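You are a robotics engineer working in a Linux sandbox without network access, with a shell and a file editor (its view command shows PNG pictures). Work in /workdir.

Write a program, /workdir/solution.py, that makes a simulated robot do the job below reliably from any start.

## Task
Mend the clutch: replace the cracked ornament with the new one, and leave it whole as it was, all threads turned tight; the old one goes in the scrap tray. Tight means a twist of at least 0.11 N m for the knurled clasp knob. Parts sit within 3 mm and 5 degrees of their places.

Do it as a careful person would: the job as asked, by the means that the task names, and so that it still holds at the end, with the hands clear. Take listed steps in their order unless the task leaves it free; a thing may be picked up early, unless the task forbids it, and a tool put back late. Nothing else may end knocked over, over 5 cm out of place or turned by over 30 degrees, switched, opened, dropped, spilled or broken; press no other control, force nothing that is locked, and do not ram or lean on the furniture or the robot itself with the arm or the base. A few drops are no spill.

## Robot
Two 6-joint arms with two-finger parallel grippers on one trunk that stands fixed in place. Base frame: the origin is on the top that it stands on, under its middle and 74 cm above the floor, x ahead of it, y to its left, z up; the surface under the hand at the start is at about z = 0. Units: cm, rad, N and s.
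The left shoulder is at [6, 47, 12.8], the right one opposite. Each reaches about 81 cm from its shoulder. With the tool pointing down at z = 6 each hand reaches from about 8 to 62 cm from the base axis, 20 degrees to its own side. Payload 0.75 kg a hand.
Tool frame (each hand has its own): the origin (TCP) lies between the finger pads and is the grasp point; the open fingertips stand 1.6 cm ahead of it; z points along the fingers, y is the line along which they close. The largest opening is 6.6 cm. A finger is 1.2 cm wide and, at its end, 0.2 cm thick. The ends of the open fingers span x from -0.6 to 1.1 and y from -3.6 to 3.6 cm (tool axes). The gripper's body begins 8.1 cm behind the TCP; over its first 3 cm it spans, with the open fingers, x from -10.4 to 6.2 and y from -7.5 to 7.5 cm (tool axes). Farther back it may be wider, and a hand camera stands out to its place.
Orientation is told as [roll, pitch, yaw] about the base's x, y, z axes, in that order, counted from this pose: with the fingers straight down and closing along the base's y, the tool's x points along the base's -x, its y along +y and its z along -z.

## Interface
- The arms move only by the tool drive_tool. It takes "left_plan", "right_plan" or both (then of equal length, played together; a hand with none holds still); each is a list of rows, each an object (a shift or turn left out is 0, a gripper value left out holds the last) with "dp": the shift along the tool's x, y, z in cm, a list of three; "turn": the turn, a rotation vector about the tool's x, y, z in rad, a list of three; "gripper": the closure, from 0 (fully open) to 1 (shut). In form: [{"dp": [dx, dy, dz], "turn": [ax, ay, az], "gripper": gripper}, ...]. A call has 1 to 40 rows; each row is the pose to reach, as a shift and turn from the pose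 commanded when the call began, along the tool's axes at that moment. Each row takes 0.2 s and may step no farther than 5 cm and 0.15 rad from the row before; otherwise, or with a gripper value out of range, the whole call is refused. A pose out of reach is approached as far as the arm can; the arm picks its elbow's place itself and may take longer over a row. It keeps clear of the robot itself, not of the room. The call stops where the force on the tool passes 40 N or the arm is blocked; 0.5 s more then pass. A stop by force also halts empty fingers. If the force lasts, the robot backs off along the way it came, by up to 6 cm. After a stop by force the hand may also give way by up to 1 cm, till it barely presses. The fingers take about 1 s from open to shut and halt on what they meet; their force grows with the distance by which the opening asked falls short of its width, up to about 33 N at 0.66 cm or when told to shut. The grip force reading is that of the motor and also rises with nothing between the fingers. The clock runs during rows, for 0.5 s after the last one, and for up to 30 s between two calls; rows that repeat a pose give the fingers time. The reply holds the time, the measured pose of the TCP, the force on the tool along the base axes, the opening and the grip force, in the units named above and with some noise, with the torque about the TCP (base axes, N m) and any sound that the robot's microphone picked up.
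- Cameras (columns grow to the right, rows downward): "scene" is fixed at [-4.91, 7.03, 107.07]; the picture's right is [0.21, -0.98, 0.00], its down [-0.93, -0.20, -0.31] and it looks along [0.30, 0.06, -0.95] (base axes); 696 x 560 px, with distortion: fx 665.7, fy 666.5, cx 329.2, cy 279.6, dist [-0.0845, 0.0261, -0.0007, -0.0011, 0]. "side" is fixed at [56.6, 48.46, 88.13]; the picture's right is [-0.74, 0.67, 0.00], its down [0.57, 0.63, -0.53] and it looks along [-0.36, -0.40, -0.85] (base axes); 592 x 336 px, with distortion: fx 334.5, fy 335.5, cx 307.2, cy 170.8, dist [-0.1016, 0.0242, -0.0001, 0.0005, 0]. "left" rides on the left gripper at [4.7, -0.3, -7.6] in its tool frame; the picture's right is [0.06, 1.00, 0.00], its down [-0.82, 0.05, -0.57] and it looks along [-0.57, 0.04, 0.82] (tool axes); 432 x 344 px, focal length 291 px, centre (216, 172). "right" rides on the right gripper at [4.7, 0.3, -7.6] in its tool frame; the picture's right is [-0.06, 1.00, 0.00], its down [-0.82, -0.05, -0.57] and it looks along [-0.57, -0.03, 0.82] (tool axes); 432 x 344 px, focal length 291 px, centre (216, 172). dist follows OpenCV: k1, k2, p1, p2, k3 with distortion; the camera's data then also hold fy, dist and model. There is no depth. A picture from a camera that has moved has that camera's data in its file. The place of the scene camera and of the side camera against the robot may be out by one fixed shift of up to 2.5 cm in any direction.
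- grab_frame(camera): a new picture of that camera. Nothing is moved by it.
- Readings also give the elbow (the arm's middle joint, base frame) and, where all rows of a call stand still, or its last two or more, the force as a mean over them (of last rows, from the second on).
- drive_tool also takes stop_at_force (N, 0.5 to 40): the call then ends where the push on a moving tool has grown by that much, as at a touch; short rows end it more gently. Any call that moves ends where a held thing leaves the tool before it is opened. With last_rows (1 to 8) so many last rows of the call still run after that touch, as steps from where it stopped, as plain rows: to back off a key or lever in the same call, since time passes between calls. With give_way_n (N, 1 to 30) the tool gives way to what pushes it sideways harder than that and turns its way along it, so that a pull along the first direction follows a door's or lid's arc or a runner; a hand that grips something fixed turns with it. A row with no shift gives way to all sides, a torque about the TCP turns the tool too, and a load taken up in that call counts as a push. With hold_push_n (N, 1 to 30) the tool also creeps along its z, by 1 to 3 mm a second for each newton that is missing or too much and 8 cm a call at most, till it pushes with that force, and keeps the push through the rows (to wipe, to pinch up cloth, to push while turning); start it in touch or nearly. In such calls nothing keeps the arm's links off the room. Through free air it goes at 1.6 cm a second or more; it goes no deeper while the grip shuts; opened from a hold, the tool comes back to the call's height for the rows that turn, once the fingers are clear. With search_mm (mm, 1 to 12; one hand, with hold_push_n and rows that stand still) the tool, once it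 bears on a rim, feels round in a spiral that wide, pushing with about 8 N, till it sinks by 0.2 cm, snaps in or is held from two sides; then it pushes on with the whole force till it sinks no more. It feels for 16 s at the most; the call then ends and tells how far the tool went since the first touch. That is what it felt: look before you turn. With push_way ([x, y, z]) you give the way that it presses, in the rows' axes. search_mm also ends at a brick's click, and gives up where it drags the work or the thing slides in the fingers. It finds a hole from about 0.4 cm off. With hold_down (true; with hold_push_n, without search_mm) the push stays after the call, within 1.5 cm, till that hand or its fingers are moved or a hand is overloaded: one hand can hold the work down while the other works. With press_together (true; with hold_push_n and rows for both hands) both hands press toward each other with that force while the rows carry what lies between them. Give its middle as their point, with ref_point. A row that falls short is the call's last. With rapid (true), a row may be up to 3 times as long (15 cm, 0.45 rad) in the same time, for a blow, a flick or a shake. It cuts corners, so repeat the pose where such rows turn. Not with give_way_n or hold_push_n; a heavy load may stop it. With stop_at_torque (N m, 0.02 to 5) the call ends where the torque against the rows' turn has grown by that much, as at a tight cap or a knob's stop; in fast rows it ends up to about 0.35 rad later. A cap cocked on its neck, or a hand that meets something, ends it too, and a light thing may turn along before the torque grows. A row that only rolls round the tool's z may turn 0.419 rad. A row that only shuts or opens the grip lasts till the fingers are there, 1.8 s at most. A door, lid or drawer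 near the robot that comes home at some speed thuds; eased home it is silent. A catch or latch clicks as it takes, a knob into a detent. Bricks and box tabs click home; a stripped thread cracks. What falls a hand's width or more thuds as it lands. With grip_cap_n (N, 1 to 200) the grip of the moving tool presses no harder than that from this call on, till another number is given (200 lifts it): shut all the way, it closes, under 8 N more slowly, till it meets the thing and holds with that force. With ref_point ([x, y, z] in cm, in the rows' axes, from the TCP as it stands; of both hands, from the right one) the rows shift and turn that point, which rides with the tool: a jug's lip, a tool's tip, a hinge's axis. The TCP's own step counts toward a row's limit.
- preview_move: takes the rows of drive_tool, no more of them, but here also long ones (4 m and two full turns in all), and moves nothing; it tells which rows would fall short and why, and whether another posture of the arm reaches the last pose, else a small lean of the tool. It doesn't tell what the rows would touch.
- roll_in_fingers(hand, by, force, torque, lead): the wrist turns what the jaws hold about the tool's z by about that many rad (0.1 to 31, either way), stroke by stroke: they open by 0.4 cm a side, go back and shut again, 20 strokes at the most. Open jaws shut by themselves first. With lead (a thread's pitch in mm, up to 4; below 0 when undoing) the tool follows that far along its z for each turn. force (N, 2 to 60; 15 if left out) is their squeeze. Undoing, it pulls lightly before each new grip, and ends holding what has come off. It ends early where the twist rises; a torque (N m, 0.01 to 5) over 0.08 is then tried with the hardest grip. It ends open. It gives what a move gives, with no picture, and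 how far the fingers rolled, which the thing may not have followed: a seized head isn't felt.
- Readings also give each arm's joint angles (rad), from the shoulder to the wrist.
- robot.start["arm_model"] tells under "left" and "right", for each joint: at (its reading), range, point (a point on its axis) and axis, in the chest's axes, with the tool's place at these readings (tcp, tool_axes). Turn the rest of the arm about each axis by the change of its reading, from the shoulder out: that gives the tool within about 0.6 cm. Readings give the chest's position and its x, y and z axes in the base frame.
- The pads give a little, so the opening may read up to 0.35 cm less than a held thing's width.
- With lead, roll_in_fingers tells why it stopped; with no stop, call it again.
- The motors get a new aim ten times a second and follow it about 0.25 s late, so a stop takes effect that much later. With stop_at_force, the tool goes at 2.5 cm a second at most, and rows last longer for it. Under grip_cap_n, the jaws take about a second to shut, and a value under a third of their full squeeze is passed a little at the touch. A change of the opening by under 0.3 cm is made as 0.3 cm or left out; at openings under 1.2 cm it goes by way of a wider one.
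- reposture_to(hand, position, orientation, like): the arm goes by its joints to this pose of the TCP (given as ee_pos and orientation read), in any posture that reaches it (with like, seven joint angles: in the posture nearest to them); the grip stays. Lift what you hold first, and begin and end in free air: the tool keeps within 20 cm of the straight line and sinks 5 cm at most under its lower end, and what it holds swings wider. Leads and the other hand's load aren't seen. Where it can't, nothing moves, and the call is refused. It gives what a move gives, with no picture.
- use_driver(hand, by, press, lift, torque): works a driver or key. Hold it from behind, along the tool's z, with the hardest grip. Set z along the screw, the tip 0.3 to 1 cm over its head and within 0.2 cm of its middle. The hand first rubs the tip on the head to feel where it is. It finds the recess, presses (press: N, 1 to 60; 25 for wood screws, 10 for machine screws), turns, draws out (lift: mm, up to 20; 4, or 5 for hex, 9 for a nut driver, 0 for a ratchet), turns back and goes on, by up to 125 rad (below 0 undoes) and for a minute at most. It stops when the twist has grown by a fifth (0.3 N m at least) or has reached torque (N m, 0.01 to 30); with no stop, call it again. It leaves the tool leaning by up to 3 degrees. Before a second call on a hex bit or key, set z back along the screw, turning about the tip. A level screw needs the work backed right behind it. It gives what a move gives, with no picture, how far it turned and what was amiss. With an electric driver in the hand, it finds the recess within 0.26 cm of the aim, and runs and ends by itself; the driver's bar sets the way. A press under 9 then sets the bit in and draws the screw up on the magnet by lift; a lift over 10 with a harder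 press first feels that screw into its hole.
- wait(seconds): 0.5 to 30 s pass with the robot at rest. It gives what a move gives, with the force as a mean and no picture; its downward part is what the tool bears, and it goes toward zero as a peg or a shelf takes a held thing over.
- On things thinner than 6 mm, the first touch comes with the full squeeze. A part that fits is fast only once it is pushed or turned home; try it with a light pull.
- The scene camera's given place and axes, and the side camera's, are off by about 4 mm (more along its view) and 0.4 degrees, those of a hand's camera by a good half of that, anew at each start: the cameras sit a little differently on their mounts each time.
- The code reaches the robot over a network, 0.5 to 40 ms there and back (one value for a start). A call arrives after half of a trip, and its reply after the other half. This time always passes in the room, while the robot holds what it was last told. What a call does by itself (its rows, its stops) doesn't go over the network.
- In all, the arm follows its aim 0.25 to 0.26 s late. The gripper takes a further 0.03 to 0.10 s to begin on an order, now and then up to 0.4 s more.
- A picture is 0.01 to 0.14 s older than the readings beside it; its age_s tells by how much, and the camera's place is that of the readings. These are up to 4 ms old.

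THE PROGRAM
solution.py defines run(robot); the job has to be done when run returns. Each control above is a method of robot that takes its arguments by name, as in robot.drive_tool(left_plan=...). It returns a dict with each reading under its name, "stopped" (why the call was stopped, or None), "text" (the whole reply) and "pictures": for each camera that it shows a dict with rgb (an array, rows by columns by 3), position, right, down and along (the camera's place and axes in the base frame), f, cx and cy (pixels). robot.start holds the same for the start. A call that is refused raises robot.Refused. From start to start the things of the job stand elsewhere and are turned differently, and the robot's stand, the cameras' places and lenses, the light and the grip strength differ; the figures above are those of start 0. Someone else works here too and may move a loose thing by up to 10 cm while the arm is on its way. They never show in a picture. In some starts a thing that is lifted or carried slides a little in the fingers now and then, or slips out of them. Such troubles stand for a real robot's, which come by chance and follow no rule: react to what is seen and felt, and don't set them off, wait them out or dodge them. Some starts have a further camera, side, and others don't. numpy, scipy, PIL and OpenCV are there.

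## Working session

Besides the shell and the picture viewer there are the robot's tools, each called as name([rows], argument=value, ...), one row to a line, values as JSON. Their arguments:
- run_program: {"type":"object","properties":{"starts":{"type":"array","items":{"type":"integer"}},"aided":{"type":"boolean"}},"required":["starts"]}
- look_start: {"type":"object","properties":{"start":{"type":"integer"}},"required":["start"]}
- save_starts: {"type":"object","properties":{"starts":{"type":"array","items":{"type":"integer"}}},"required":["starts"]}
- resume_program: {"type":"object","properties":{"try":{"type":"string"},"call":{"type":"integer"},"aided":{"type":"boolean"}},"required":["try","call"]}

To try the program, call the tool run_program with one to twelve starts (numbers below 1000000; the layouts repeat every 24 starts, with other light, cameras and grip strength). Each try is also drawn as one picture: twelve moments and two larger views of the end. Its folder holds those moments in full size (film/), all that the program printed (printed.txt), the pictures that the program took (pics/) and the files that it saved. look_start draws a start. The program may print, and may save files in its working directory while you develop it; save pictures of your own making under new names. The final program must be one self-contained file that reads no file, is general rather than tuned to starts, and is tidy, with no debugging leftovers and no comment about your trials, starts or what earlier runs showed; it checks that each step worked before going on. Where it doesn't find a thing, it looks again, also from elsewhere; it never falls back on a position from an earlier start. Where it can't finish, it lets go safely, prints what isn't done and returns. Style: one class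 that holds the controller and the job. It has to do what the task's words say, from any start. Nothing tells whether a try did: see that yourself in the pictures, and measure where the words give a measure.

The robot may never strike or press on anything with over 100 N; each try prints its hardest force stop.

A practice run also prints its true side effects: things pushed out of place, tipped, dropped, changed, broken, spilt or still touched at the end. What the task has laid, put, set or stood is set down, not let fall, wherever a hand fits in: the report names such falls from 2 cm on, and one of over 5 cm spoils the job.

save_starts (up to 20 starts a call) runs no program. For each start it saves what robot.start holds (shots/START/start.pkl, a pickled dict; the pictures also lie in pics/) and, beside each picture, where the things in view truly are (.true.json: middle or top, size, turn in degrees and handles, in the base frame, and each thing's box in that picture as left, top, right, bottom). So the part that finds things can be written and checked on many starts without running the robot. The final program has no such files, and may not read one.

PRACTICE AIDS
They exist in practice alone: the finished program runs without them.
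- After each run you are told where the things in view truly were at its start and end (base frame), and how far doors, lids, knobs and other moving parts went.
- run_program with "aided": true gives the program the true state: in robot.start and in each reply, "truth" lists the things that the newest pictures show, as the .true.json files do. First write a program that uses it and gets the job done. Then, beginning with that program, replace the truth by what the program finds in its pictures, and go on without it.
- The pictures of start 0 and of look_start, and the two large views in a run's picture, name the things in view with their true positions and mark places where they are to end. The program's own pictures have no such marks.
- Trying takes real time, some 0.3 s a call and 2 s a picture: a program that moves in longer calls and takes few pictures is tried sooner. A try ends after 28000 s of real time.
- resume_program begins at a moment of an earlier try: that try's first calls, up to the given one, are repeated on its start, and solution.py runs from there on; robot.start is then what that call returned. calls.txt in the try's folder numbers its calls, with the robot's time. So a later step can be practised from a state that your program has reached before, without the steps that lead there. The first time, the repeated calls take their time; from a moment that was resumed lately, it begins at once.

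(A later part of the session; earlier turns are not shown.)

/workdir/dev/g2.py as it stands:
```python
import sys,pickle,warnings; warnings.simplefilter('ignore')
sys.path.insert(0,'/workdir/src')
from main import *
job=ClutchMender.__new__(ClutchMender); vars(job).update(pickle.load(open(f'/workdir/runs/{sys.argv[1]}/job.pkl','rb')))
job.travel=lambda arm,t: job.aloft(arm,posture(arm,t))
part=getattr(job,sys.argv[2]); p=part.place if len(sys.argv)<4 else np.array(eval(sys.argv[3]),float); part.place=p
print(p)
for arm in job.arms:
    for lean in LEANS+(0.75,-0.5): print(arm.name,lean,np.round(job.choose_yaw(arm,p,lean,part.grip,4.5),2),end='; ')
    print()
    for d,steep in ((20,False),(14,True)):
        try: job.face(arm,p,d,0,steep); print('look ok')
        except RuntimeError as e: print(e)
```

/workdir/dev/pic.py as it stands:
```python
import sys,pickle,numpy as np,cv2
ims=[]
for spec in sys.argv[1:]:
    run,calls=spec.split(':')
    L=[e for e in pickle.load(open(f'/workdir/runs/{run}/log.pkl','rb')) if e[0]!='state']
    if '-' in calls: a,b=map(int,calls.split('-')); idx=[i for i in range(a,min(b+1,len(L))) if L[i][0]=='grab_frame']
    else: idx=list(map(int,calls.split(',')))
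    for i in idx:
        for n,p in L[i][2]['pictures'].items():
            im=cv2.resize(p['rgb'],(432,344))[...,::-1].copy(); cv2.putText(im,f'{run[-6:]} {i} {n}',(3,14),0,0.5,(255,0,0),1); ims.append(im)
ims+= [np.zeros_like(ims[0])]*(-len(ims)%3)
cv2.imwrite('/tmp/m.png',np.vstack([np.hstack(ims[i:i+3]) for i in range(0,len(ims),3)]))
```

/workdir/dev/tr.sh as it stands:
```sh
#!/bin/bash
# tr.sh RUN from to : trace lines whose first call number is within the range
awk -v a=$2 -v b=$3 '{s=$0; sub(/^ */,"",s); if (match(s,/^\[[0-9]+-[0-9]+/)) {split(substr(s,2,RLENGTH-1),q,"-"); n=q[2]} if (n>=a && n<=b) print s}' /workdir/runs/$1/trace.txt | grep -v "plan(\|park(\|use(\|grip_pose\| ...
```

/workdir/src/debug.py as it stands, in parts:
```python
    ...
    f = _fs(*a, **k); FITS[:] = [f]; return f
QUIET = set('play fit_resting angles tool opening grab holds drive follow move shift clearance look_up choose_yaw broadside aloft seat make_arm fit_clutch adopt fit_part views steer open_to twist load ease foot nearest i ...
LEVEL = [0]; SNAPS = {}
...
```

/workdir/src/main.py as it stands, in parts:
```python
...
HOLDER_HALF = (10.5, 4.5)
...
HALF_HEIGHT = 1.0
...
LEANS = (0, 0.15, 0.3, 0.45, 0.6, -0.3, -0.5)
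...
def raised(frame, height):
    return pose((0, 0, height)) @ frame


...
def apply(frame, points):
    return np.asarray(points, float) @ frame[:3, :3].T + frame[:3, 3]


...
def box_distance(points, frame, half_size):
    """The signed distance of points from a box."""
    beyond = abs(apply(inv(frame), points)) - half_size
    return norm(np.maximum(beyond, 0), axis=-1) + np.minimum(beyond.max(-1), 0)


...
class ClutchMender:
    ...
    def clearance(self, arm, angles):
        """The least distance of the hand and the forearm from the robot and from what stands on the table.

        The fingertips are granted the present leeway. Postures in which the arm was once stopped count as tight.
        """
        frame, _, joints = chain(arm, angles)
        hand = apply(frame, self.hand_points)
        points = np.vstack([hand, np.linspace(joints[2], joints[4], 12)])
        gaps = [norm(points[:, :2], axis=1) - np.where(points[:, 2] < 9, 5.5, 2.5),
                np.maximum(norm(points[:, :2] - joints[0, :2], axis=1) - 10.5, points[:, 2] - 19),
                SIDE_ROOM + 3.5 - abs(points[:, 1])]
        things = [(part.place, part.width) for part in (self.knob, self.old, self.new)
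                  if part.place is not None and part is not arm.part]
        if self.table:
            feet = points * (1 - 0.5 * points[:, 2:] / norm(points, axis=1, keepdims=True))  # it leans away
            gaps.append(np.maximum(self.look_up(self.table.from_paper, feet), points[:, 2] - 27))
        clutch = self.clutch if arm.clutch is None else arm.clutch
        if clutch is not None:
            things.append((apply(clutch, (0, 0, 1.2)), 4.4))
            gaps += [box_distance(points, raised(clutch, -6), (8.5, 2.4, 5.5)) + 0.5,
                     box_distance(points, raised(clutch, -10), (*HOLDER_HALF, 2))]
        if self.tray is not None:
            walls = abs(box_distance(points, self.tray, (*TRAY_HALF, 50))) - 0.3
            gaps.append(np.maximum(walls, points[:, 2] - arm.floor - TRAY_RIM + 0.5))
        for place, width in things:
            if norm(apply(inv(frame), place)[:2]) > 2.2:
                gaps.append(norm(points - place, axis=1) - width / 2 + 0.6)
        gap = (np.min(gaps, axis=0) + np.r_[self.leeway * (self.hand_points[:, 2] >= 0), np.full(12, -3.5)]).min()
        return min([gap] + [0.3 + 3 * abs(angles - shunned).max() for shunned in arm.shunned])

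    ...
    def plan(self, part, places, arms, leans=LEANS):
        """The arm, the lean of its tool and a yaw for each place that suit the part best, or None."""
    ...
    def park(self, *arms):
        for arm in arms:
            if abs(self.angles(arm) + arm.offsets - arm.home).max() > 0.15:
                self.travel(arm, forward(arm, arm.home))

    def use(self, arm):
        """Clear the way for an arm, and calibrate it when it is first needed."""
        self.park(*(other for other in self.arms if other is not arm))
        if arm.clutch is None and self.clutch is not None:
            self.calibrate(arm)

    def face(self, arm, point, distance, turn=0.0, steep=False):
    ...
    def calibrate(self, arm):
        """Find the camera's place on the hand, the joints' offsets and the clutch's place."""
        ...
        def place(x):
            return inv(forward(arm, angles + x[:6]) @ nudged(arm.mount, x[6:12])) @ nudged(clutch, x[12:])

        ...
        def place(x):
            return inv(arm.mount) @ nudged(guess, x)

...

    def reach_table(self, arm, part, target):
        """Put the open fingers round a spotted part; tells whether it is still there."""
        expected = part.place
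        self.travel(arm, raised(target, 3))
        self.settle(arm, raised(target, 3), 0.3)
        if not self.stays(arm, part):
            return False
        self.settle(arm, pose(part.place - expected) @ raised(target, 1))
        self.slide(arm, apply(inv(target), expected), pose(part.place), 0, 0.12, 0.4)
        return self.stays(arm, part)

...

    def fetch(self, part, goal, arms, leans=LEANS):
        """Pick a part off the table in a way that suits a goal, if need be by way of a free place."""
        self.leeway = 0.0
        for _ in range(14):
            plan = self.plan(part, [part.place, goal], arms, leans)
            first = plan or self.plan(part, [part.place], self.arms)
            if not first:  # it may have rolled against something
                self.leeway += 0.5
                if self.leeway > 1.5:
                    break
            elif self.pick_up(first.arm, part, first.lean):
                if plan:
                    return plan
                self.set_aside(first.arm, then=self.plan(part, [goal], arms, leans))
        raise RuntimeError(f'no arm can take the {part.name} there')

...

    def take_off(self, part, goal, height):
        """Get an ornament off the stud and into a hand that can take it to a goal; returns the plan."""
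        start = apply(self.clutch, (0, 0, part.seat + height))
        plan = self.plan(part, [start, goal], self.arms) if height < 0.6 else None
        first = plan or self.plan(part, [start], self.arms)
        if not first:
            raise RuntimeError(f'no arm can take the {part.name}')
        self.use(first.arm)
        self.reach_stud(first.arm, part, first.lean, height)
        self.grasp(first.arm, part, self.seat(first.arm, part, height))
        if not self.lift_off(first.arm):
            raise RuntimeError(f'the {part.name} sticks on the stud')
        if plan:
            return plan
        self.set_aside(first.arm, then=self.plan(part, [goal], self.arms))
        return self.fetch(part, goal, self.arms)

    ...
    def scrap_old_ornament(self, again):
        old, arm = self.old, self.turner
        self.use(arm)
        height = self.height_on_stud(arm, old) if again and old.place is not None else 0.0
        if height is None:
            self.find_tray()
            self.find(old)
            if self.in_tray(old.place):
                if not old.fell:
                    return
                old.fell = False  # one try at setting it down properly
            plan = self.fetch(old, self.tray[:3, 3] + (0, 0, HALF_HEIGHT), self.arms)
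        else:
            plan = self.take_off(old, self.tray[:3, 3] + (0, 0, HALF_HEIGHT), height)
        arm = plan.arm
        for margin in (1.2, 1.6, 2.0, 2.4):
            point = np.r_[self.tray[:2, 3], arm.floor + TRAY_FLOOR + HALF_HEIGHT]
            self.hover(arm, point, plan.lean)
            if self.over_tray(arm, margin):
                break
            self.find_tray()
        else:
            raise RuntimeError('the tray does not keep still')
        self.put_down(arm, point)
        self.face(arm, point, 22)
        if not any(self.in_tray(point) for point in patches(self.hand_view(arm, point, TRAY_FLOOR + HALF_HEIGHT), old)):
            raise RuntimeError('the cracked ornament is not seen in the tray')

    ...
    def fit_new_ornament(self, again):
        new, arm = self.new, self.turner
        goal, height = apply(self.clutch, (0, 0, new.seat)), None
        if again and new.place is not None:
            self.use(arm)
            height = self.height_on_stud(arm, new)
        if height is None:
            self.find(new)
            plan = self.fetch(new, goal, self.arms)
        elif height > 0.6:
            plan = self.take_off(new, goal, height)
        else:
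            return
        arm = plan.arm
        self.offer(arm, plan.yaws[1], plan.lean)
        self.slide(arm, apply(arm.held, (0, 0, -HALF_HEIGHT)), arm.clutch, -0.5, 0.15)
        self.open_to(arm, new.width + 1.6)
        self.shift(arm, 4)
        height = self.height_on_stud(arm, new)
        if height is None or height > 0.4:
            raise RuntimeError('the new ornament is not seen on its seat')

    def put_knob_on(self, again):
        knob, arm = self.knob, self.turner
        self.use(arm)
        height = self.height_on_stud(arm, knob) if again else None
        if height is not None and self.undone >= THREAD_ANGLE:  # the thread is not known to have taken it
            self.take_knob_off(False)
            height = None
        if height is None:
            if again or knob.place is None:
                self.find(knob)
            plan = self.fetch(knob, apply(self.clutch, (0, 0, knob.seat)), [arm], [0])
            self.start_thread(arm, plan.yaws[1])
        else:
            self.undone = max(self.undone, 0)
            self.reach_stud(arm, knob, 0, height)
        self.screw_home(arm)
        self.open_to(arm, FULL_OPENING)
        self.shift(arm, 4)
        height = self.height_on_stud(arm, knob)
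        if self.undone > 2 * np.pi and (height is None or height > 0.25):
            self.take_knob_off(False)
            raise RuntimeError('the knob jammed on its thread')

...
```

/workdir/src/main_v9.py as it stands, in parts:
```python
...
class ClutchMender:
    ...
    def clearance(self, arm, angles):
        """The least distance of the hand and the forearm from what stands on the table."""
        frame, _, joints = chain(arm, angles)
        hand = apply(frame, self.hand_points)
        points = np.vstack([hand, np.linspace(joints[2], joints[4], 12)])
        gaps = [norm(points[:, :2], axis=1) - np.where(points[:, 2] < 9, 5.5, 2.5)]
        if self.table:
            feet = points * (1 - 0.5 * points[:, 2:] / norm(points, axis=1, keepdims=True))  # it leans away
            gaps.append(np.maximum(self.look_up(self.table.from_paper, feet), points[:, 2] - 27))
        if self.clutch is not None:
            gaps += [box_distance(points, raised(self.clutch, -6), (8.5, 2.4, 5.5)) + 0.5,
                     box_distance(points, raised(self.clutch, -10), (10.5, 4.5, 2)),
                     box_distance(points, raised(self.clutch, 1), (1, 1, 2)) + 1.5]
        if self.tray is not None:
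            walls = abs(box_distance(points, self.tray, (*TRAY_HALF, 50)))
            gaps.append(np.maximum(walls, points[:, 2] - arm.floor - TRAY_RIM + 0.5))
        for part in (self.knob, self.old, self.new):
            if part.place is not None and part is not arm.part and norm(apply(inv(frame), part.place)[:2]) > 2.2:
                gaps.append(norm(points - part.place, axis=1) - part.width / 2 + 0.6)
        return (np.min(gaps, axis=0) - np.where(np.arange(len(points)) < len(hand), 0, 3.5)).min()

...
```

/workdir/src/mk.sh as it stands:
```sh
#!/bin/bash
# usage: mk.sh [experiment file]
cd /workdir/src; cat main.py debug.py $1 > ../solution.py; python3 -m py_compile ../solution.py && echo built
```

View /workdir/runs/052_start157/film.png

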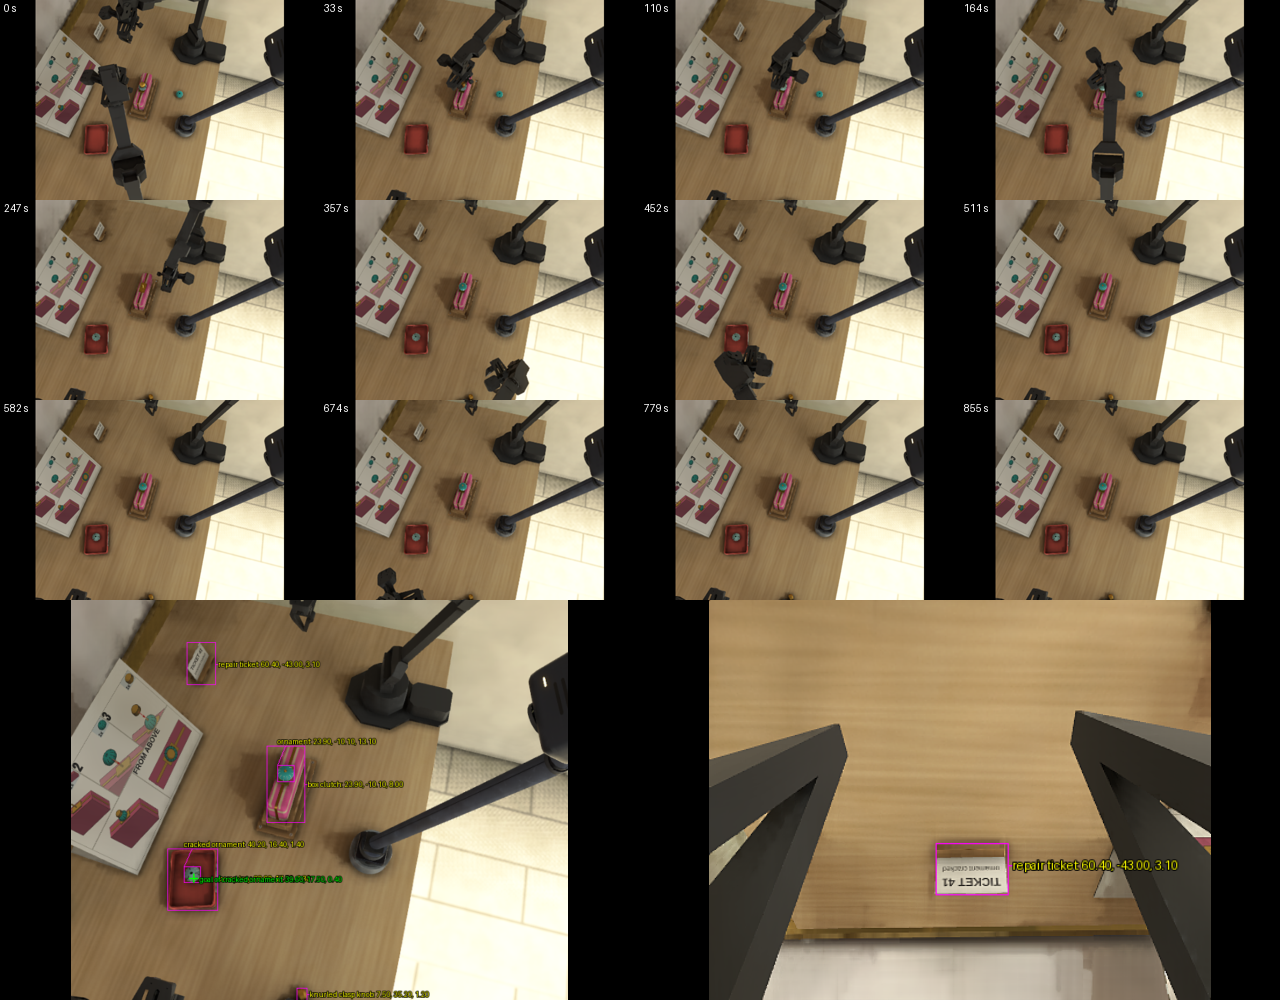

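```bash
cd /workdir; cat > /tmp/ed.py <<'E'
p='/workdir/src/main.py'; s=open(p).read()
def rep(a,b):
    global s
    assert s.count(a)==1,(s.count(a),a); s=s.replace(a,b)
rep('''        clutch = self.clutch if arm.clutch is None else arm.clutch
        if clutch is not None:
            things.append((apply(clutch, (0, 0, 1.2)), 4.4))
            gaps += [box_distance(points, raised(clutch, -6), (8.5, 2.4, 5.5)) + 0.5,
                     box_distance(points, raised(clutch, -10), (*HOLDER_HALF, 2))]
''','''        if self.clutch is not None:
            things.append((apply(self.clutch, (0, 0, 1.2)), 4.4))
            gaps += [box_distance(points, raised(self.clutch, -6), (8.5, 2.4, 5.5)) + 0.5,
                     box_distance(points, raised(self.clutch, -10), (*HOLDER_HALF, 2))]
''')
rep('''        """Clear the way for an arm, and calibrate it when it is first needed."""
        self.park(*(other for other in self.arms if other is not arm))
        if arm.clutch is None and self.clutch is not None:
            self.calibrate(arm)
''','''        """Clear the way for an arm and go by the clutch's place as it sees it, calibrating it if need be."""
        self.park(*(other for other in self.arms if other is not arm))
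        if arm.clutch is not None:
            self.clutch = arm.clutch
        elif self.clutch is not None:
            self.calibrate(arm)
''')
rep('''    def reach_table(self, arm, part, target):
''','''    def goal(self, part):
        """Where a part is to end."""
        return apply(self.tray, (0, 0, HALF_HEIGHT)) if part is self.old else apply(self.clutch, (0, 0, part.seat))

    def reach_table(self, arm, part, target):
''')
rep('''    def fetch(self, part, goal, arms, leans=LEANS):
        """Pick a part off the table in a way that suits a goal, if need be by way of a free place."""
''','''    def fetch(self, part, arms, leans=LEANS):
        """Pick a part off the table in a way that suits its goal, if need be by way of a free place."""
''')
rep("plan = self.plan(part, [part.place, goal], arms, leans)","plan = self.plan(part, [part.place, self.goal(part)], arms, leans)")
rep("then=self.plan(part, [goal], arms, leans))","then=self.plan(part, [self.goal(part)], arms, leans))")
rep('''    def take_off(self, part, goal, height):
        """Get an ornament off the stud and into a hand that can take it to a goal; returns the plan."""
''','''    def take_off(self, part, height):
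        """Get an ornament off the stud and into a hand that can take it to its goal; returns the plan."""
''')
rep("self.plan(part, [start, goal], self.arms)","self.plan(part, [start, self.goal(part)], self.arms)")
rep('''then=self.plan(part, [goal], self.arms))
        return self.fetch(part, goal, self.arms)''','''then=self.plan(part, [self.goal(part)], self.arms))
        return self.fetch(part, self.arms)''')
rep("plan = self.fetch(old, self.tray[:3, 3] + (0, 0, HALF_HEIGHT), self.arms)","plan = self.fetch(old, self.arms)")
rep("plan = self.take_off(old, self.tray[:3, 3] + (0, 0, HALF_HEIGHT), height)","plan = self.take_off(old, height)")
rep('''        new, arm = self.new, self.turner
        goal, height = apply(self.clutch, (0, 0, new.seat)), None
''','''        new, arm, height = self.new, self.turner, None
''')
rep("plan = self.fetch(new, goal, self.arms)","plan = self.fetch(new, self.arms)")
rep("plan = self.take_off(new, goal, height)","plan = self.take_off(new, height)")
rep("plan = self.fetch(knob, apply(self.clutch, (0, 0, knob.seat)), [arm], [0])","plan = self.fetch(knob, [arm], [0])")
open(p,'w').write(s)
E
python3 /tmp/ed.py; sed -i "s/QUIET = set('play /QUIET = set('play goal /" src/debug.py; python3 dev/g2.py 052_start157 knob; dev/tr.sh 052_start157 505 524 200; python3 dev/pic.py 052_start157:234-260 052_start157:274-279
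```

```text
[ 7.87207088 35.28917955  0.62399306]
left 0 [-inf 0.99]; left 0.15 [-inf 0.99]; left 0.3 [-inf 0.99]; left 0.45 [-inf 0.99]; left 0.6 [-inf 0.99]; left -0.3 [-inf 0.99]; left -0.5 [-0.16 -1.41]; left 0.75 [-inf 0.99]; left -0.5 [-0.16 -1.41]; 
look ok
look ok
right 0 [-inf 3.95]; right 0.15 [-inf 3.95]; right 0.3 [-inf 3.95]; right 0.45 [-inf 3.95]; right 0.6 [-inf 3.95]; right -0.3 [-inf 3.95]; right -0.5 [-inf 3.95]; right 0.75 [-inf 3.95]; right -0.5 [-inf 3.95]; 
the right hand cannot look there
the right hand cannot look there
[500-510 t819] spot(left,knob) -> True hits 69 share 0.86 rest [ 7.86 35.29  0.85] axis [-0.79 -0.61 -0.07] TRUE [7.5, 35.2, 1.2] tilt 90
[487-510 t819] pick_up(left,knob,-0.50) -> False
[512-521 t845] spot(left,knob) -> True hits 69 share 0.86 rest [ 7.87 35.29  0.62] axis [-0.8  -0.6  -0.04] TRUE [7.5, 35.2, 1.2] tilt 90
[522-521 t845] righting_grip(left,knob)
!! 522 drive_tool None [('left hand out of reach, approached as far as the arm can', "row 2 (row 2: the arm would meet the robot's body; short by 0.7 cm and 0.017 rad)")]
[522-522 t847] reach_table(left,knob,T[ 7.95 34.8   1.32]z[-4.3 27.1]) -> RAISED
[511-522 t847] pick_up(left,knob,-0.50) -> RAISED
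[487-522 t847] fetch(knob,[ 24.49 -10.5   15.59],[right],[0]) -> RAISED
[469-522 t847] put_knob_on(True) -> RAISED
Could not screw the knob on tight: the left arm fell short.
```

View /tmp/m.png

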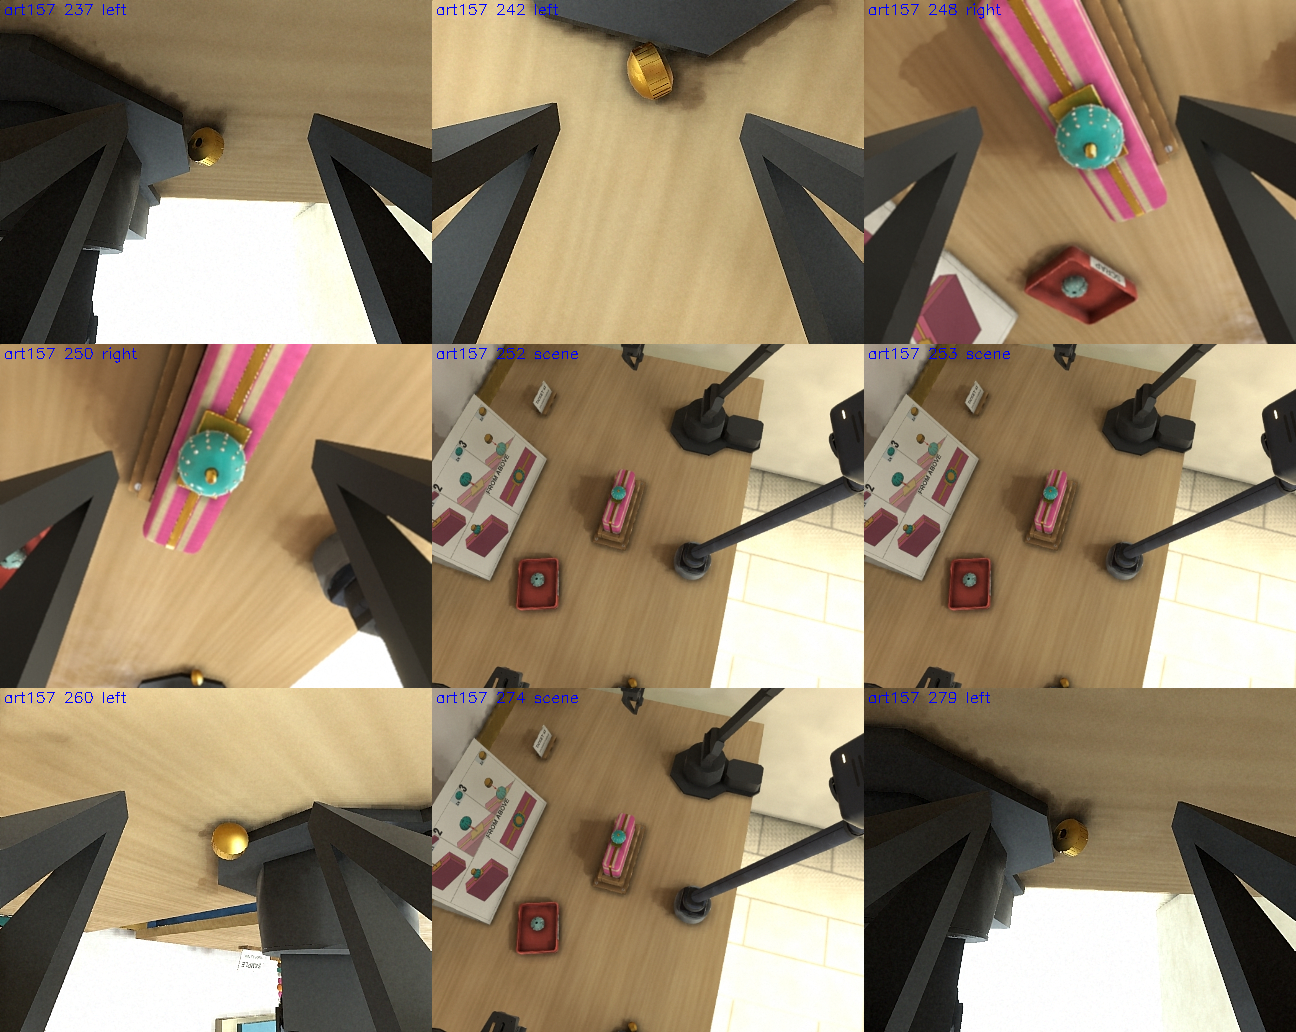

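```bash
cd /workdir; n=$(grep -n "not made out" runs/052_start155/trace.txt | cut -d: -f1); sed -n "$((n-28)),$((n))p" runs/052_start155/trace.txt | grep -v "plan(\|park(\|use(\|grip_pose\|watch_both" | sed 's/^ *//; s/ sd \[[^]]*\]//' | cut -c1-220; grep -h "Could not" runs/04[0-36]_*/printed.txt runs/052*/printed.txt | sort | uniq -c | sort -rn | head -20
```

```text
[170-171 t227] travel(left,T[25.96 -9.56  9.23]z[  3.9 -10.7]) -> None
[170-171 t227] face(left,[ 29.02 -16.15   1.1 ],20,0,False) -> None
[173-175 t233] travel(left,T[ 27.07 -14.08   6.66]z[  7.4 -21.1]) -> None
[173-175 t233] face(left,[ 28.05 -16.14   1.1 ],14,0,True) -> None
[170-176 t233] spot(left,new ornament) -> True hits 3 share 0.21 rest [ 28.18 -16.3    1.14] axis [0. 0. 1.] TRUE [30.8, -15.4, 1.0] tilt 0
[177-177 t235] travel(left,T[ 28.06 -15.95   5.03]z[ 10.7 -30.5]) -> None
[178-180 t237] settle(left,T[ 28.06 -15.95   5.03]z[ 10.7 -30.5],0.30) -> None miss [-0.07  0.1   0.14] [-0.05 -0.16  0.34]
[181-181 t237] stays(left,new ornament) -> True hits 18 share 0.87 rest [ 28.25 -16.29   1.22] axis [-0.  0.  1.] TRUE [30.8, -15.4, 1.0] tilt 0
[182-190 t244] settle(left,T[ 28.13 -15.94   3.12]z[ 10.7 -30.5]) -> None miss [-0.03  0.29 -0.38] [-0.07  0.87  0.12]
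[191-198 t250] slide(left,[ 0.2  -0.    0.95],T[ 28.25 -16.29   1.22]z[0. 0.],0,0.12,0.40) -> True
[199-199 t250] stays(left,new ornament) -> True hits 19 share 0.91 rest [ 28.17 -16.24   1.04] axis [0. 0. 1.] TRUE [30.8, -15.4, 1.0] tilt 0
[177-199 t250] reach_table(left,new ornament,T[ 28.06 -15.95   2.03]z[ 10.7 -30.5]) -> True
[200-200 t251] grasp(left,new ornament,T[ 28.17 -16.24   1.04]z[0. 0.]) -> None TRUE [30.9, -15.4, 1.0] tilt 0 undone 43.7 tw -0.08 open 3.65 F [3.6, -8.3, 4.4] M [0.15, -0.06, -0.02]
[203-202 t252] watch_held(left,..) -> True hits 20 share 1.00 held T[0.35 0.04 0.91]z[-32.7   0.6] TRUE [30.6, -14.9, 1.7] tilt 2
[169-202 t252] pick_up(left,new ornament,0.60) -> True
[169-202 t252] fetch(new ornament,[26.97  9.17 13.36],[left,right]) -> {arm=left lean=0.60 yaws=[-1.22,-0.16]}
[203-205 t259] travel(left,T[26.75  9.23 20.01]z[31.3 -9.4]) -> None
[207-206 t259] watch_held(left,..) -> True hits 20 share 1.00 held T[0.35 0.03 0.9 ]z[-32.2   0.6] rel [0.02 0.11 6.75] tilt 0.7 TRUE [0.1 0.1 6.8] tilt 1 yaw 30.0 cl [29.0, 10.1, 8.0] 0
[207-206 t259] watch_clutch(left,..,True) -> False hits 26 share 0.68 clutch T[26.96  9.16 12.36]z[0.1 0.4] rel [0.02 0.11 6.75] tilt 0.7 TRUE [0.1 0.1 6.8] tilt 1 yaw 30.0 cl [29.0, 10.1, 8.0] 0
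[203-206 t259] offer(left,-0.16,0.60) -> RAISED
[166-206 t259] fit_new_ornament(False) -> RAISED
Could not fit the new ornament: the new ornament and the stud are not made out.
     12 Could not take the knob off: the knob slipped out of the fingers.
      9 Could not fit the new ornament: the left arm cannot rise here.
      8 Could not screw the knob on tight: the knob is not where it was.
      4 Could not screw the knob on tight: the knob slipped out of the fingers.
      4 Could not screw the knob on tight: no arm can take the knob there.
      2 Could not screw the knob on tight: the left arm fell short.
      2 Could not put the cracked ornament in the tray: the cracked ornament slipped out of the fingers.
      1 Could not screw the knob on tight: the left arm was stopped: stopped in row 1 (left hand): the force on the tool passed its limit at 40 N (the readings are from after the stop); the commanded pose is now the measured one.
      1 Could not screw the knob on tight: the fingers did not get hold of the knob.
      1 Could not fit the new ornament: the new ornament and the stud are not made out.
      1 Could not fit the new ornament: the left arm does not get to its place.
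```

```bash
cd /workdir; cp src/main.py src/main_v18.py; src/mk.sh; awk 'length>120' src/main.py; python3 -m pyflakes src/main.py 2>/dev/null; grep -n "goal" src/main.py | sed -n 1,40p | cut -c1-140
```

```text
built
616:    def move(self, arm, goal, step=3.0):
618:        self.follow(arm, goal - arm.offsets + np.clip(arm.command - self.angles(arm), -0.08, 0.08), step)
627:        goal = inverse(arm, target, self.angles(arm) + arm.offsets)
634:            self.move(arm, goal + stuck * np.clip(goal - arm.offsets - before, -0.003, 0.003), 1.5)
820:        goal, here = posture(arm, target), self.angles(arm) + arm.offsets
821:        if goal is None:
823:        up, over = self.aloft(arm, here), self.aloft(arm, goal)
824:        routes = [[goal]] * bool(norm((target - self.tool(arm))[:2, 3]) < 4) + [[up, over, goal]]
828:            routes += [[up, between, over, goal]] if between is not None else []
1148:    def goal(self, part):
1217:        """Pick a part off the table in a way that suits its goal, if need be by way of a free place."""
1220:            plan = self.plan(part, [part.place, self.goal(part)], arms, leans)
1229:                self.set_aside(first.arm, then=self.plan(part, [self.goal(part)], arms, leans))
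1262:        """Get an ornament off the stud and into a hand that can take it to its goal; returns the plan."""
1264:        plan = self.plan(part, [start, self.goal(part)], self.arms) if height < 0.6 else None
1275:        self.set_aside(first.arm, then=self.plan(part, [self.goal(part)], self.arms))
```

run_program(starts=[160,165,166,167,168,169,170,171,172,174,176,177], aided=true)

```text
start 160: the program ran to its end; ended at 479 s after 384 calls; force stops 0; side effects: none; picture: runs/053_start160/film.png
truly, at the start (base frame, cm): ornament middle [33.0, -17.1, 1.0], turned -160.0 degrees; knurled clasp knob middle [29.0, 0.0, 15.1], turned -90.0 degrees; cracked ornament middle [29.0, 0.0, 13.1], turned -90.0 degrees; scrap tray top [22.0, 22.8, 0.4], turned -79.0 degrees; box clutch middle [29.0, 0.0, 8.0], turned -90.0 degrees; scrap tray middle [22.0, 22.8, 1.3], turned -79.0 degrees; leaflet middle [58.2, 1.6, 13.3], turned -71.0 degrees
truly, at the end (base frame, cm): ornament middle [29.0, -0.1, 13.1], turned -151.0 degrees; knurled clasp knob middle [29.0, -0.1, 15.1], turned -75.0 degrees; cracked ornament middle [22.8, 23.0, 1.4], turned -117.0 degrees; scrap tray top [22.0, 22.8, 0.4], turned -79.0 degrees; scrap tray middle [22.0, 22.8, 1.3], turned -79.0 degrees
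      [355-376 t468] tighten(left) -> 0.23
The clutch is mended.
real 482 cpu 31 sim 478.9

start 165: the program ran to its end; ended at 455 s after 380 calls; force stops 0; side effects: none; picture: runs/053_start165/film.png
truly, at the start (base frame, cm): ornament middle [22.1, -19.7, 1.0], turned -97.0 degrees; knurled clasp knob middle [29.0, 0.0, 15.1], turned -90.0 degrees; cracked ornament middle [29.0, 0.0, 13.1], turned -90.0 degrees; scrap tray top [39.4, 22.3, 0.4], turned -101.0 degrees; box clutch middle [29.0, 0.0, 8.0], turned -90.0 degrees; scrap tray middle [39.4, 22.3, 1.3], turned -101.0 degrees; leaflet middle [61.3, 6.3, 13.3], turned -79.0 degrees
truly, at the end (base frame, cm): ornament middle [29.0, 0.0, 13.1], turned -152.0 degrees; knurled clasp knob middle [29.0, -0.1, 15.1], turned -72.0 degrees; cracked ornament middle [39.4, 22.9, 1.4], turned -130.0 degrees; scrap tray top [39.1, 22.5, 0.4], turned -100.0 degrees; scrap tray middle [39.1, 22.5, 1.3], turned -100.0 degrees
      [348-372 t444] tighten(right) -> 0.23
The clutch is mended.
real 457 cpu 27 sim 454.6

start 166: the program ran to its end; ended at 440 s after 362 calls; force stops 0; side effects: none; picture: runs/053_start166/film.png
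truly, at the start (base frame, cm): ornament middle [35.2, -7.8, 1.0], turned 77.0 degrees; knurled clasp knob middle [24.0, -5.0, 15.1], turned -90.0 degrees; cracked ornament middle [24.0, -5.0, 13.1], turned -90.0 degrees; scrap tray top [30.8, 27.5, 0.4], turned -92.0 degrees; box clutch middle [24.0, -5.0, 8.0], turned -90.0 degrees; scrap tray middle [30.8, 27.5, 1.3], turned -92.0 degrees; leaflet middle [57.5, 5.8, 13.3], turned -78.0 degrees
truly, at the end (base frame, cm): ornament middle [24.1, -4.9, 13.1], turned 29.0 degrees; knurled clasp knob middle [24.0, -5.0, 15.1], turned 67.0 degrees; cracked ornament middle [31.9, 26.6, 1.4], turned -124.0 degrees; scrap tray top [30.8, 27.5, 0.4], turned -92.0 degrees; scrap tray middle [30.8, 27.5, 1.3], turned -92.0 degrees; repair ticket middle [60.4, -38.0, 3.1], turned -90.0 degrees
      [338-355 t430] tighten(right) -> 0.22
The clutch is mended.
real 443 cpu 26 sim 439.9

start 167: the program ran to its end; ended at 527 s after 434 calls; force stops 0; side effects: none; picture: runs/053_start167/film.png
truly, at the start (base frame, cm): ornament middle [40.5, -1.1, 1.0], turned -132.0 degrees; knurled clasp knob middle [29.0, 0.0, 15.1], turned -90.0 degrees; cracked ornament middle [29.0, 0.0, 13.1], turned -90.0 degrees; scrap tray top [31.4, 30.8, 0.4], turned -72.0 degrees; scrap tray middle [31.4, 30.8, 1.3], turned -72.0 degrees; box clutch middle [29.0, 0.0, 8.0], turned -90.0 degrees; leaflet middle [65.1, 11.3, 13.3], turned -100.0 degrees
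truly, at the end (base frame, cm): ornament middle [28.9, -0.1, 13.1], turned -60.0 degrees; knurled clasp knob middle [29.0, -0.1, 15.1], turned -82.0 degrees; cracked ornament middle [32.8, 31.1, 1.4], turned -127.0 degrees; scrap tray top [31.4, 30.8, 0.4], turned -72.0 degrees; scrap tray middle [31.4, 30.8, 1.3], turned -72.0 degrees
      [410-426 t515] tighten(right) -> 0.30
The clutch is mended.
real 511 cpu 31 sim 526.8

start 168: the program ran to its end; ended at 445 s after 355 calls; force stops 0; side effects: none; picture: runs/053_start168/film.png
truly, at the start (base frame, cm): ornament middle [36.8, -8.2, 1.0], turned -28.0 degrees; knurled clasp knob middle [19.0, 10.0, 15.1], turned -90.0 degrees; cracked ornament middle [19.0, 10.0, 13.1], turned -90.0 degrees; scrap tray top [30.2, 29.9, 0.4], turned -72.0 degrees; scrap tray middle [30.2, 29.9, 1.3], turned -72.0 degrees; box clutch middle [19.0, 10.0, 8.0], turned -90.0 degrees; leaflet middle [61.6, 14.7, 13.3], turned -95.0 degrees
truly, at the end (base frame, cm): ornament middle [19.0, 10.1, 13.1], turned 28.0 degrees; knurled clasp knob middle [19.0, 10.1, 15.1], turned -62.0 degrees; cracked ornament middle [30.0, 30.1, 1.4], turned -105.0 degrees; scrap tray top [30.2, 29.9, 0.4], turned -72.0 degrees; scrap tray middle [30.2, 29.9, 1.3], turned -72.0 degrees; box clutch middle [19.0, 10.1, 8.0], turned -91.0 degrees; repair ticket middle [55.4, -23.0, 3.1], turned -90.0 degrees
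      [334-348 t435] tighten(left) -> 0.27
The clutch is mended.
real 455 cpu 24 sim 444.7

start 169: the program ran to its end; ended at 492 s after 409 calls; force stops 0; side effects: none; picture: runs/053_start169/film.png
truly, at the start (base frame, cm): ornament middle [25.2, -13.5, 1.0], turned -37.0 degrees; knurled clasp knob middle [14.0, 5.0, 15.1], turned -90.0 degrees; cracked ornament middle [14.0, 5.0, 13.1], turned -90.0 degrees; scrap tray top [22.6, 26.1, 0.4], turned -96.0 degrees; leaflet middle [47.4, 16.2, 13.3], turned -76.0 degrees; scrap tray middle [22.6, 26.1, 1.3], turned -96.0 degrees; box clutch middle [14.0, 5.0, 8.0], turned -90.0 degrees; repair ticket middle [50.4, -28.0, 3.1], turned -90.0 degrees
truly, at the end (base frame, cm): ornament middle [14.0, 5.1, 13.1], turned -93.0 degrees; knurled clasp knob middle [14.0, 5.1, 15.1], turned 98.0 degrees; cracked ornament middle [22.5, 26.3, 1.4], turned -149.0 degrees; scrap tray top [22.6, 26.1, 0.4], turned -96.0 degrees; scrap tray middle [22.6, 26.1, 1.3], turned -96.0 degrees; repair ticket middle [50.4, -28.0, 3.1], turned -90.0 degrees; leaflet middle [47.4, 16.2, 13.3], turned -76.0 degrees; ribbon reel middle [60.8, 50.0, 1.3], turned -40.0 degrees
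Could not fit the new ornament: the new ornament is not where it was.
      [385-402 t482] tighten(left) -> 0.22
The clutch is mended.
real 486 cpu 31 sim 491.6

start 170: the program ran to its end; ended at 496 s after 417 calls; force stops 0; side effects: none; picture: runs/053_start170/film.png
truly, at the start (base frame, cm): ornament middle [40.6, -8.0, 1.0], turned 121.0 degrees; knurled clasp knob middle [29.0, 0.0, 15.1], turned -90.0 degrees; cracked ornament middle [29.0, 0.0, 13.1], turned -90.0 degrees; scrap tray top [28.4, 34.4, 0.4], turned -128.0 degrees; box clutch middle [29.0, 0.0, 8.0], turned -90.0 degrees; scrap tray middle [28.4, 34.4, 1.3], turned -128.0 degrees; leaflet middle [60.1, -3.4, 13.3], turned -75.0 degrees
truly, at the end (base frame, cm): ornament middle [29.0, 0.0, 13.1], turned 59.0 degrees; knurled clasp knob middle [29.0, 0.1, 15.1], turned -166.0 degrees; cracked ornament middle [29.2, 34.6, 1.4], turned -124.0 degrees; scrap tray top [28.4, 34.4, 0.4], turned -128.0 degrees; scrap tray middle [28.4, 34.4, 1.3], turned -128.0 degrees
      [388-409 t485] tighten(left) -> 0.22
The clutch is mended.
real 485 cpu 30 sim 496.1

start 171: the program ran to its end; ended at 464 s after 389 calls; force stops 0; side effects: none; picture: runs/053_start171/film.png
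truly, at the start (base frame, cm): ornament middle [38.7, 0.3, 1.0], turned -6.0 degrees; knurled clasp knob middle [29.0, 5.0, 15.1], turned -90.0 degrees; cracked ornament middle [29.0, 5.0, 13.1], turned -90.0 degrees; scrap tray top [22.2, 28.2, 0.4], turned -68.0 degrees; box clutch middle [29.0, 5.0, 8.0], turned -90.0 degrees; scrap tray middle [22.2, 28.2, 1.3], turned -68.0 degrees; leaflet middle [61.2, 11.6, 13.3], turned -98.0 degrees
truly, at the end (base frame, cm): ornament middle [28.9, 5.0, 13.1], turned 0.0 degrees; knurled clasp knob middle [29.0, 5.0, 15.1], turned -70.0 degrees; cracked ornament middle [22.7, 27.8, 1.4], turned -120.0 degrees; scrap tray top [22.2, 28.2, 0.4], turned -68.0 degrees; scrap tray middle [22.2, 28.2, 1.3], turned -68.0 degrees
      [363-381 t453] tighten(left) -> 0.28
The clutch is mended.
real 475 cpu 23 sim 463.6

start 172: the program ran to its end; ended at 946 s after 717 calls; force stops 0; side effects: none; picture: runs/053_start172/film.png
truly, at the start (base frame, cm): ornament middle [43.3, -4.9, 1.0], turned -160.0 degrees; knurled clasp knob middle [24.0, 5.0, 15.1], turned -90.0 degrees; cracked ornament middle [24.0, 5.0, 13.1], turned -90.0 degrees; scrap tray top [34.9, 27.1, 0.4], turned -70.0 degrees; box clutch middle [24.0, 5.0, 8.0], turned -90.0 degrees; scrap tray middle [34.9, 27.1, 1.3], turned -70.0 degrees; leaflet middle [64.4, 10.1, 13.3], turned -95.0 degrees
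truly, at the end (base frame, cm): ornament middle [24.0, 5.1, 13.1], turned -151.0 degrees; knurled clasp knob middle [24.0, 5.0, 15.1], turned 87.0 degrees; cracked ornament middle [35.2, 26.1, 1.4], turned -110.0 degrees; scrap tray top [34.9, 27.1, 0.4], turned -70.0 degrees; scrap tray middle [34.9, 27.1, 1.3], turned -70.0 degrees
Could not fit the new ornament: the right arm does not reach that far.
      !! 348 drive_tool stopped in row 4 (left hand): the held thing left the tool; the commanded pose is now the measured one []
Could not screw the knob on tight: the knob slipped out of the fingers.
      !! 391 drive_tool stopped in row 4 (left hand): the held thing left the tool; the commanded pose is now the measured one []
Could not screw the knob on tight: the knob slipped out of the fingers.
      !! 514 drive_tool stopped in row 6 (left hand): the held thing left the tool; the commanded pose is now the measured one []
Could not screw the knob on tight: the knob slipped out of the fingers.
      !! 558 drive_tool stopped in row 6 (left hand): the held thing left the tool; the commanded pose is now the measured one [('heard', 'thud')]
Could not screw the knob on tight: the knob slipped out of the fingers.
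      [696-710 t936] tighten(left) -> 0.24
The clutch is mended.
real 831 cpu 65 sim 946.4

start 174: the program ran to its end; ended at 571 s after 454 calls; force stops 0; side effects: none; picture: runs/053_start174/film.png
truly, at the start (base frame, cm): ornament middle [16.6, -20.5, 1.0], turned 36.0 degrees; knurled clasp knob middle [24.0, 0.0, 15.1], turned -90.0 degrees; cracked ornament middle [24.0, 0.0, 13.1], turned -90.0 degrees; scrap tray top [17.6, 25.8, 0.4], turned -79.0 degrees; box clutch middle [24.0, 0.0, 8.0], turned -90.0 degrees; scrap tray middle [17.6, 25.8, 1.3], turned -79.0 degrees; leaflet middle [67.1, 0.7, 13.3], turned -93.0 degrees; repair ticket middle [60.4, -33.0, 3.1], turned -90.0 degrees
truly, at the end (base frame, cm): ornament middle [24.0, 0.0, 13.1], turned -30.0 degrees; knurled clasp knob middle [24.0, 0.0, 15.1], turned -129.0 degrees; cracked ornament middle [18.5, 24.9, 1.4], turned -116.0 degrees; scrap tray top [17.6, 25.8, 0.4], turned -79.0 degrees; scrap tray middle [17.6, 25.8, 1.3], turned -79.0 degrees; repair ticket middle [60.4, -33.0, 3.1], turned -90.0 degrees
      !! 264 drive_tool stopped in row 20 (right hand): the held thing left the tool; the commanded pose is now the measured one [('heard', 'thud')]
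Could not screw the knob on tight: the knob slipped out of the fingers.
      !! 297 drive_tool stopped in row 7 (right hand): the held thing left the tool; the commanded pose is now the measured one [('heard', 'thud')]
Could not screw the knob on tight: the knob slipped out of the fingers.
      [433-446 t560] tighten(right) -> 0.27
The clutch is mended.
real 552 cpu 34 sim 570.9

start 176: the program ran to its end; ended at 443 s after 365 calls; force stops 0; side effects: none; picture: runs/053_start176/film.png
truly, at the start (base frame, cm): ornament middle [20.5, -18.1, 1.0], turned 101.0 degrees; knurled clasp knob middle [29.0, -5.0, 15.1], turned -90.0 degrees; cracked ornament middle [29.0, -5.0, 13.1], turned -90.0 degrees; scrap tray top [40.9, 22.8, 0.4], turned -60.0 degrees; box clutch middle [29.0, -5.0, 8.0], turned -90.0 degrees; scrap tray middle [40.9, 22.8, 1.3], turned -60.0 degrees; leaflet middle [70.6, -9.5, 13.3], turned -87.0 degrees
truly, at the end (base frame, cm): ornament middle [29.0, -5.0, 13.1], turned 91.0 degrees; knurled clasp knob middle [29.0, -5.1, 15.1], turned -51.0 degrees; cracked ornament middle [41.4, 22.5, 1.4], turned -101.0 degrees; scrap tray top [40.6, 23.0, 0.4], turned -60.0 degrees; scrap tray middle [40.6, 23.0, 1.3], turned -60.0 degrees
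      [343-357 t432] tighten(right) -> 0.23
The clutch is mended.
real 444 cpu 26 sim 442.6

start 177: the program ran to its end; ended at 630 s after 478 calls; force stops 0; side effects: none; picture: runs/053_start177/film.png
truly, at the start (base frame, cm): ornament middle [18.8, -4.8, 1.0], turned 50.0 degrees; knurled clasp knob middle [29.0, 0.0, 15.1], turned -90.0 degrees; cracked ornament middle [29.0, 0.0, 13.1], turned -90.0 degrees; scrap tray top [38.7, 32.8, 0.4], turned -83.0 degrees; box clutch middle [29.0, 0.0, 8.0], turned -90.0 degrees; scrap tray middle [38.7, 32.8, 1.3], turned -83.0 degrees; leaflet middle [68.6, 12.5, 13.3], turned -86.0 degrees
truly, at the end (base frame, cm): ornament middle [29.0, 0.1, 13.1], turned -120.0 degrees; knurled clasp knob middle [29.0, 0.1, 15.1], turned -178.0 degrees; cracked ornament middle [38.9, 32.2, 1.4], turned -120.0 degrees; scrap tray top [38.7, 32.8, 0.4], turned -83.0 degrees; scrap tray middle [38.7, 32.8, 1.3], turned -83.0 degrees
      !! 93 drive_tool stopped in row 1 (left hand): the held thing left the tool; the commanded pose is now the measured one []
Could not take the knob off: the knob slipped out of the fingers.
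      !! 255 drive_tool stopped in row 4 (left hand): the held thing left the tool; the commanded pose is now the measured one []
Could not screw the knob on tight: the knob slipped out of the fingers.
      [456-470 t619] tighten(left) -> 0.22
The clutch is mended.
real 587 cpu 35 sim 629.9
```

```bash
cd /workdir; ls; wc -l src/main.py solution.py; cat src/mk.sh; ls -d */ | head -50
```

```text
__pycache__
dev
pics
runs
shots
solution.py
src
start0
  1544 src/main.py
  1628 solution.py
  3172 total
#!/bin/bash
# usage: mk.sh [experiment file]
cd /workdir/src; cat main.py debug.py $1 > ../solution.py; python3 -m py_compile ../solution.py && echo built
__pycache__/
dev/
pics/
runs/
shots/
src/
start0/
```

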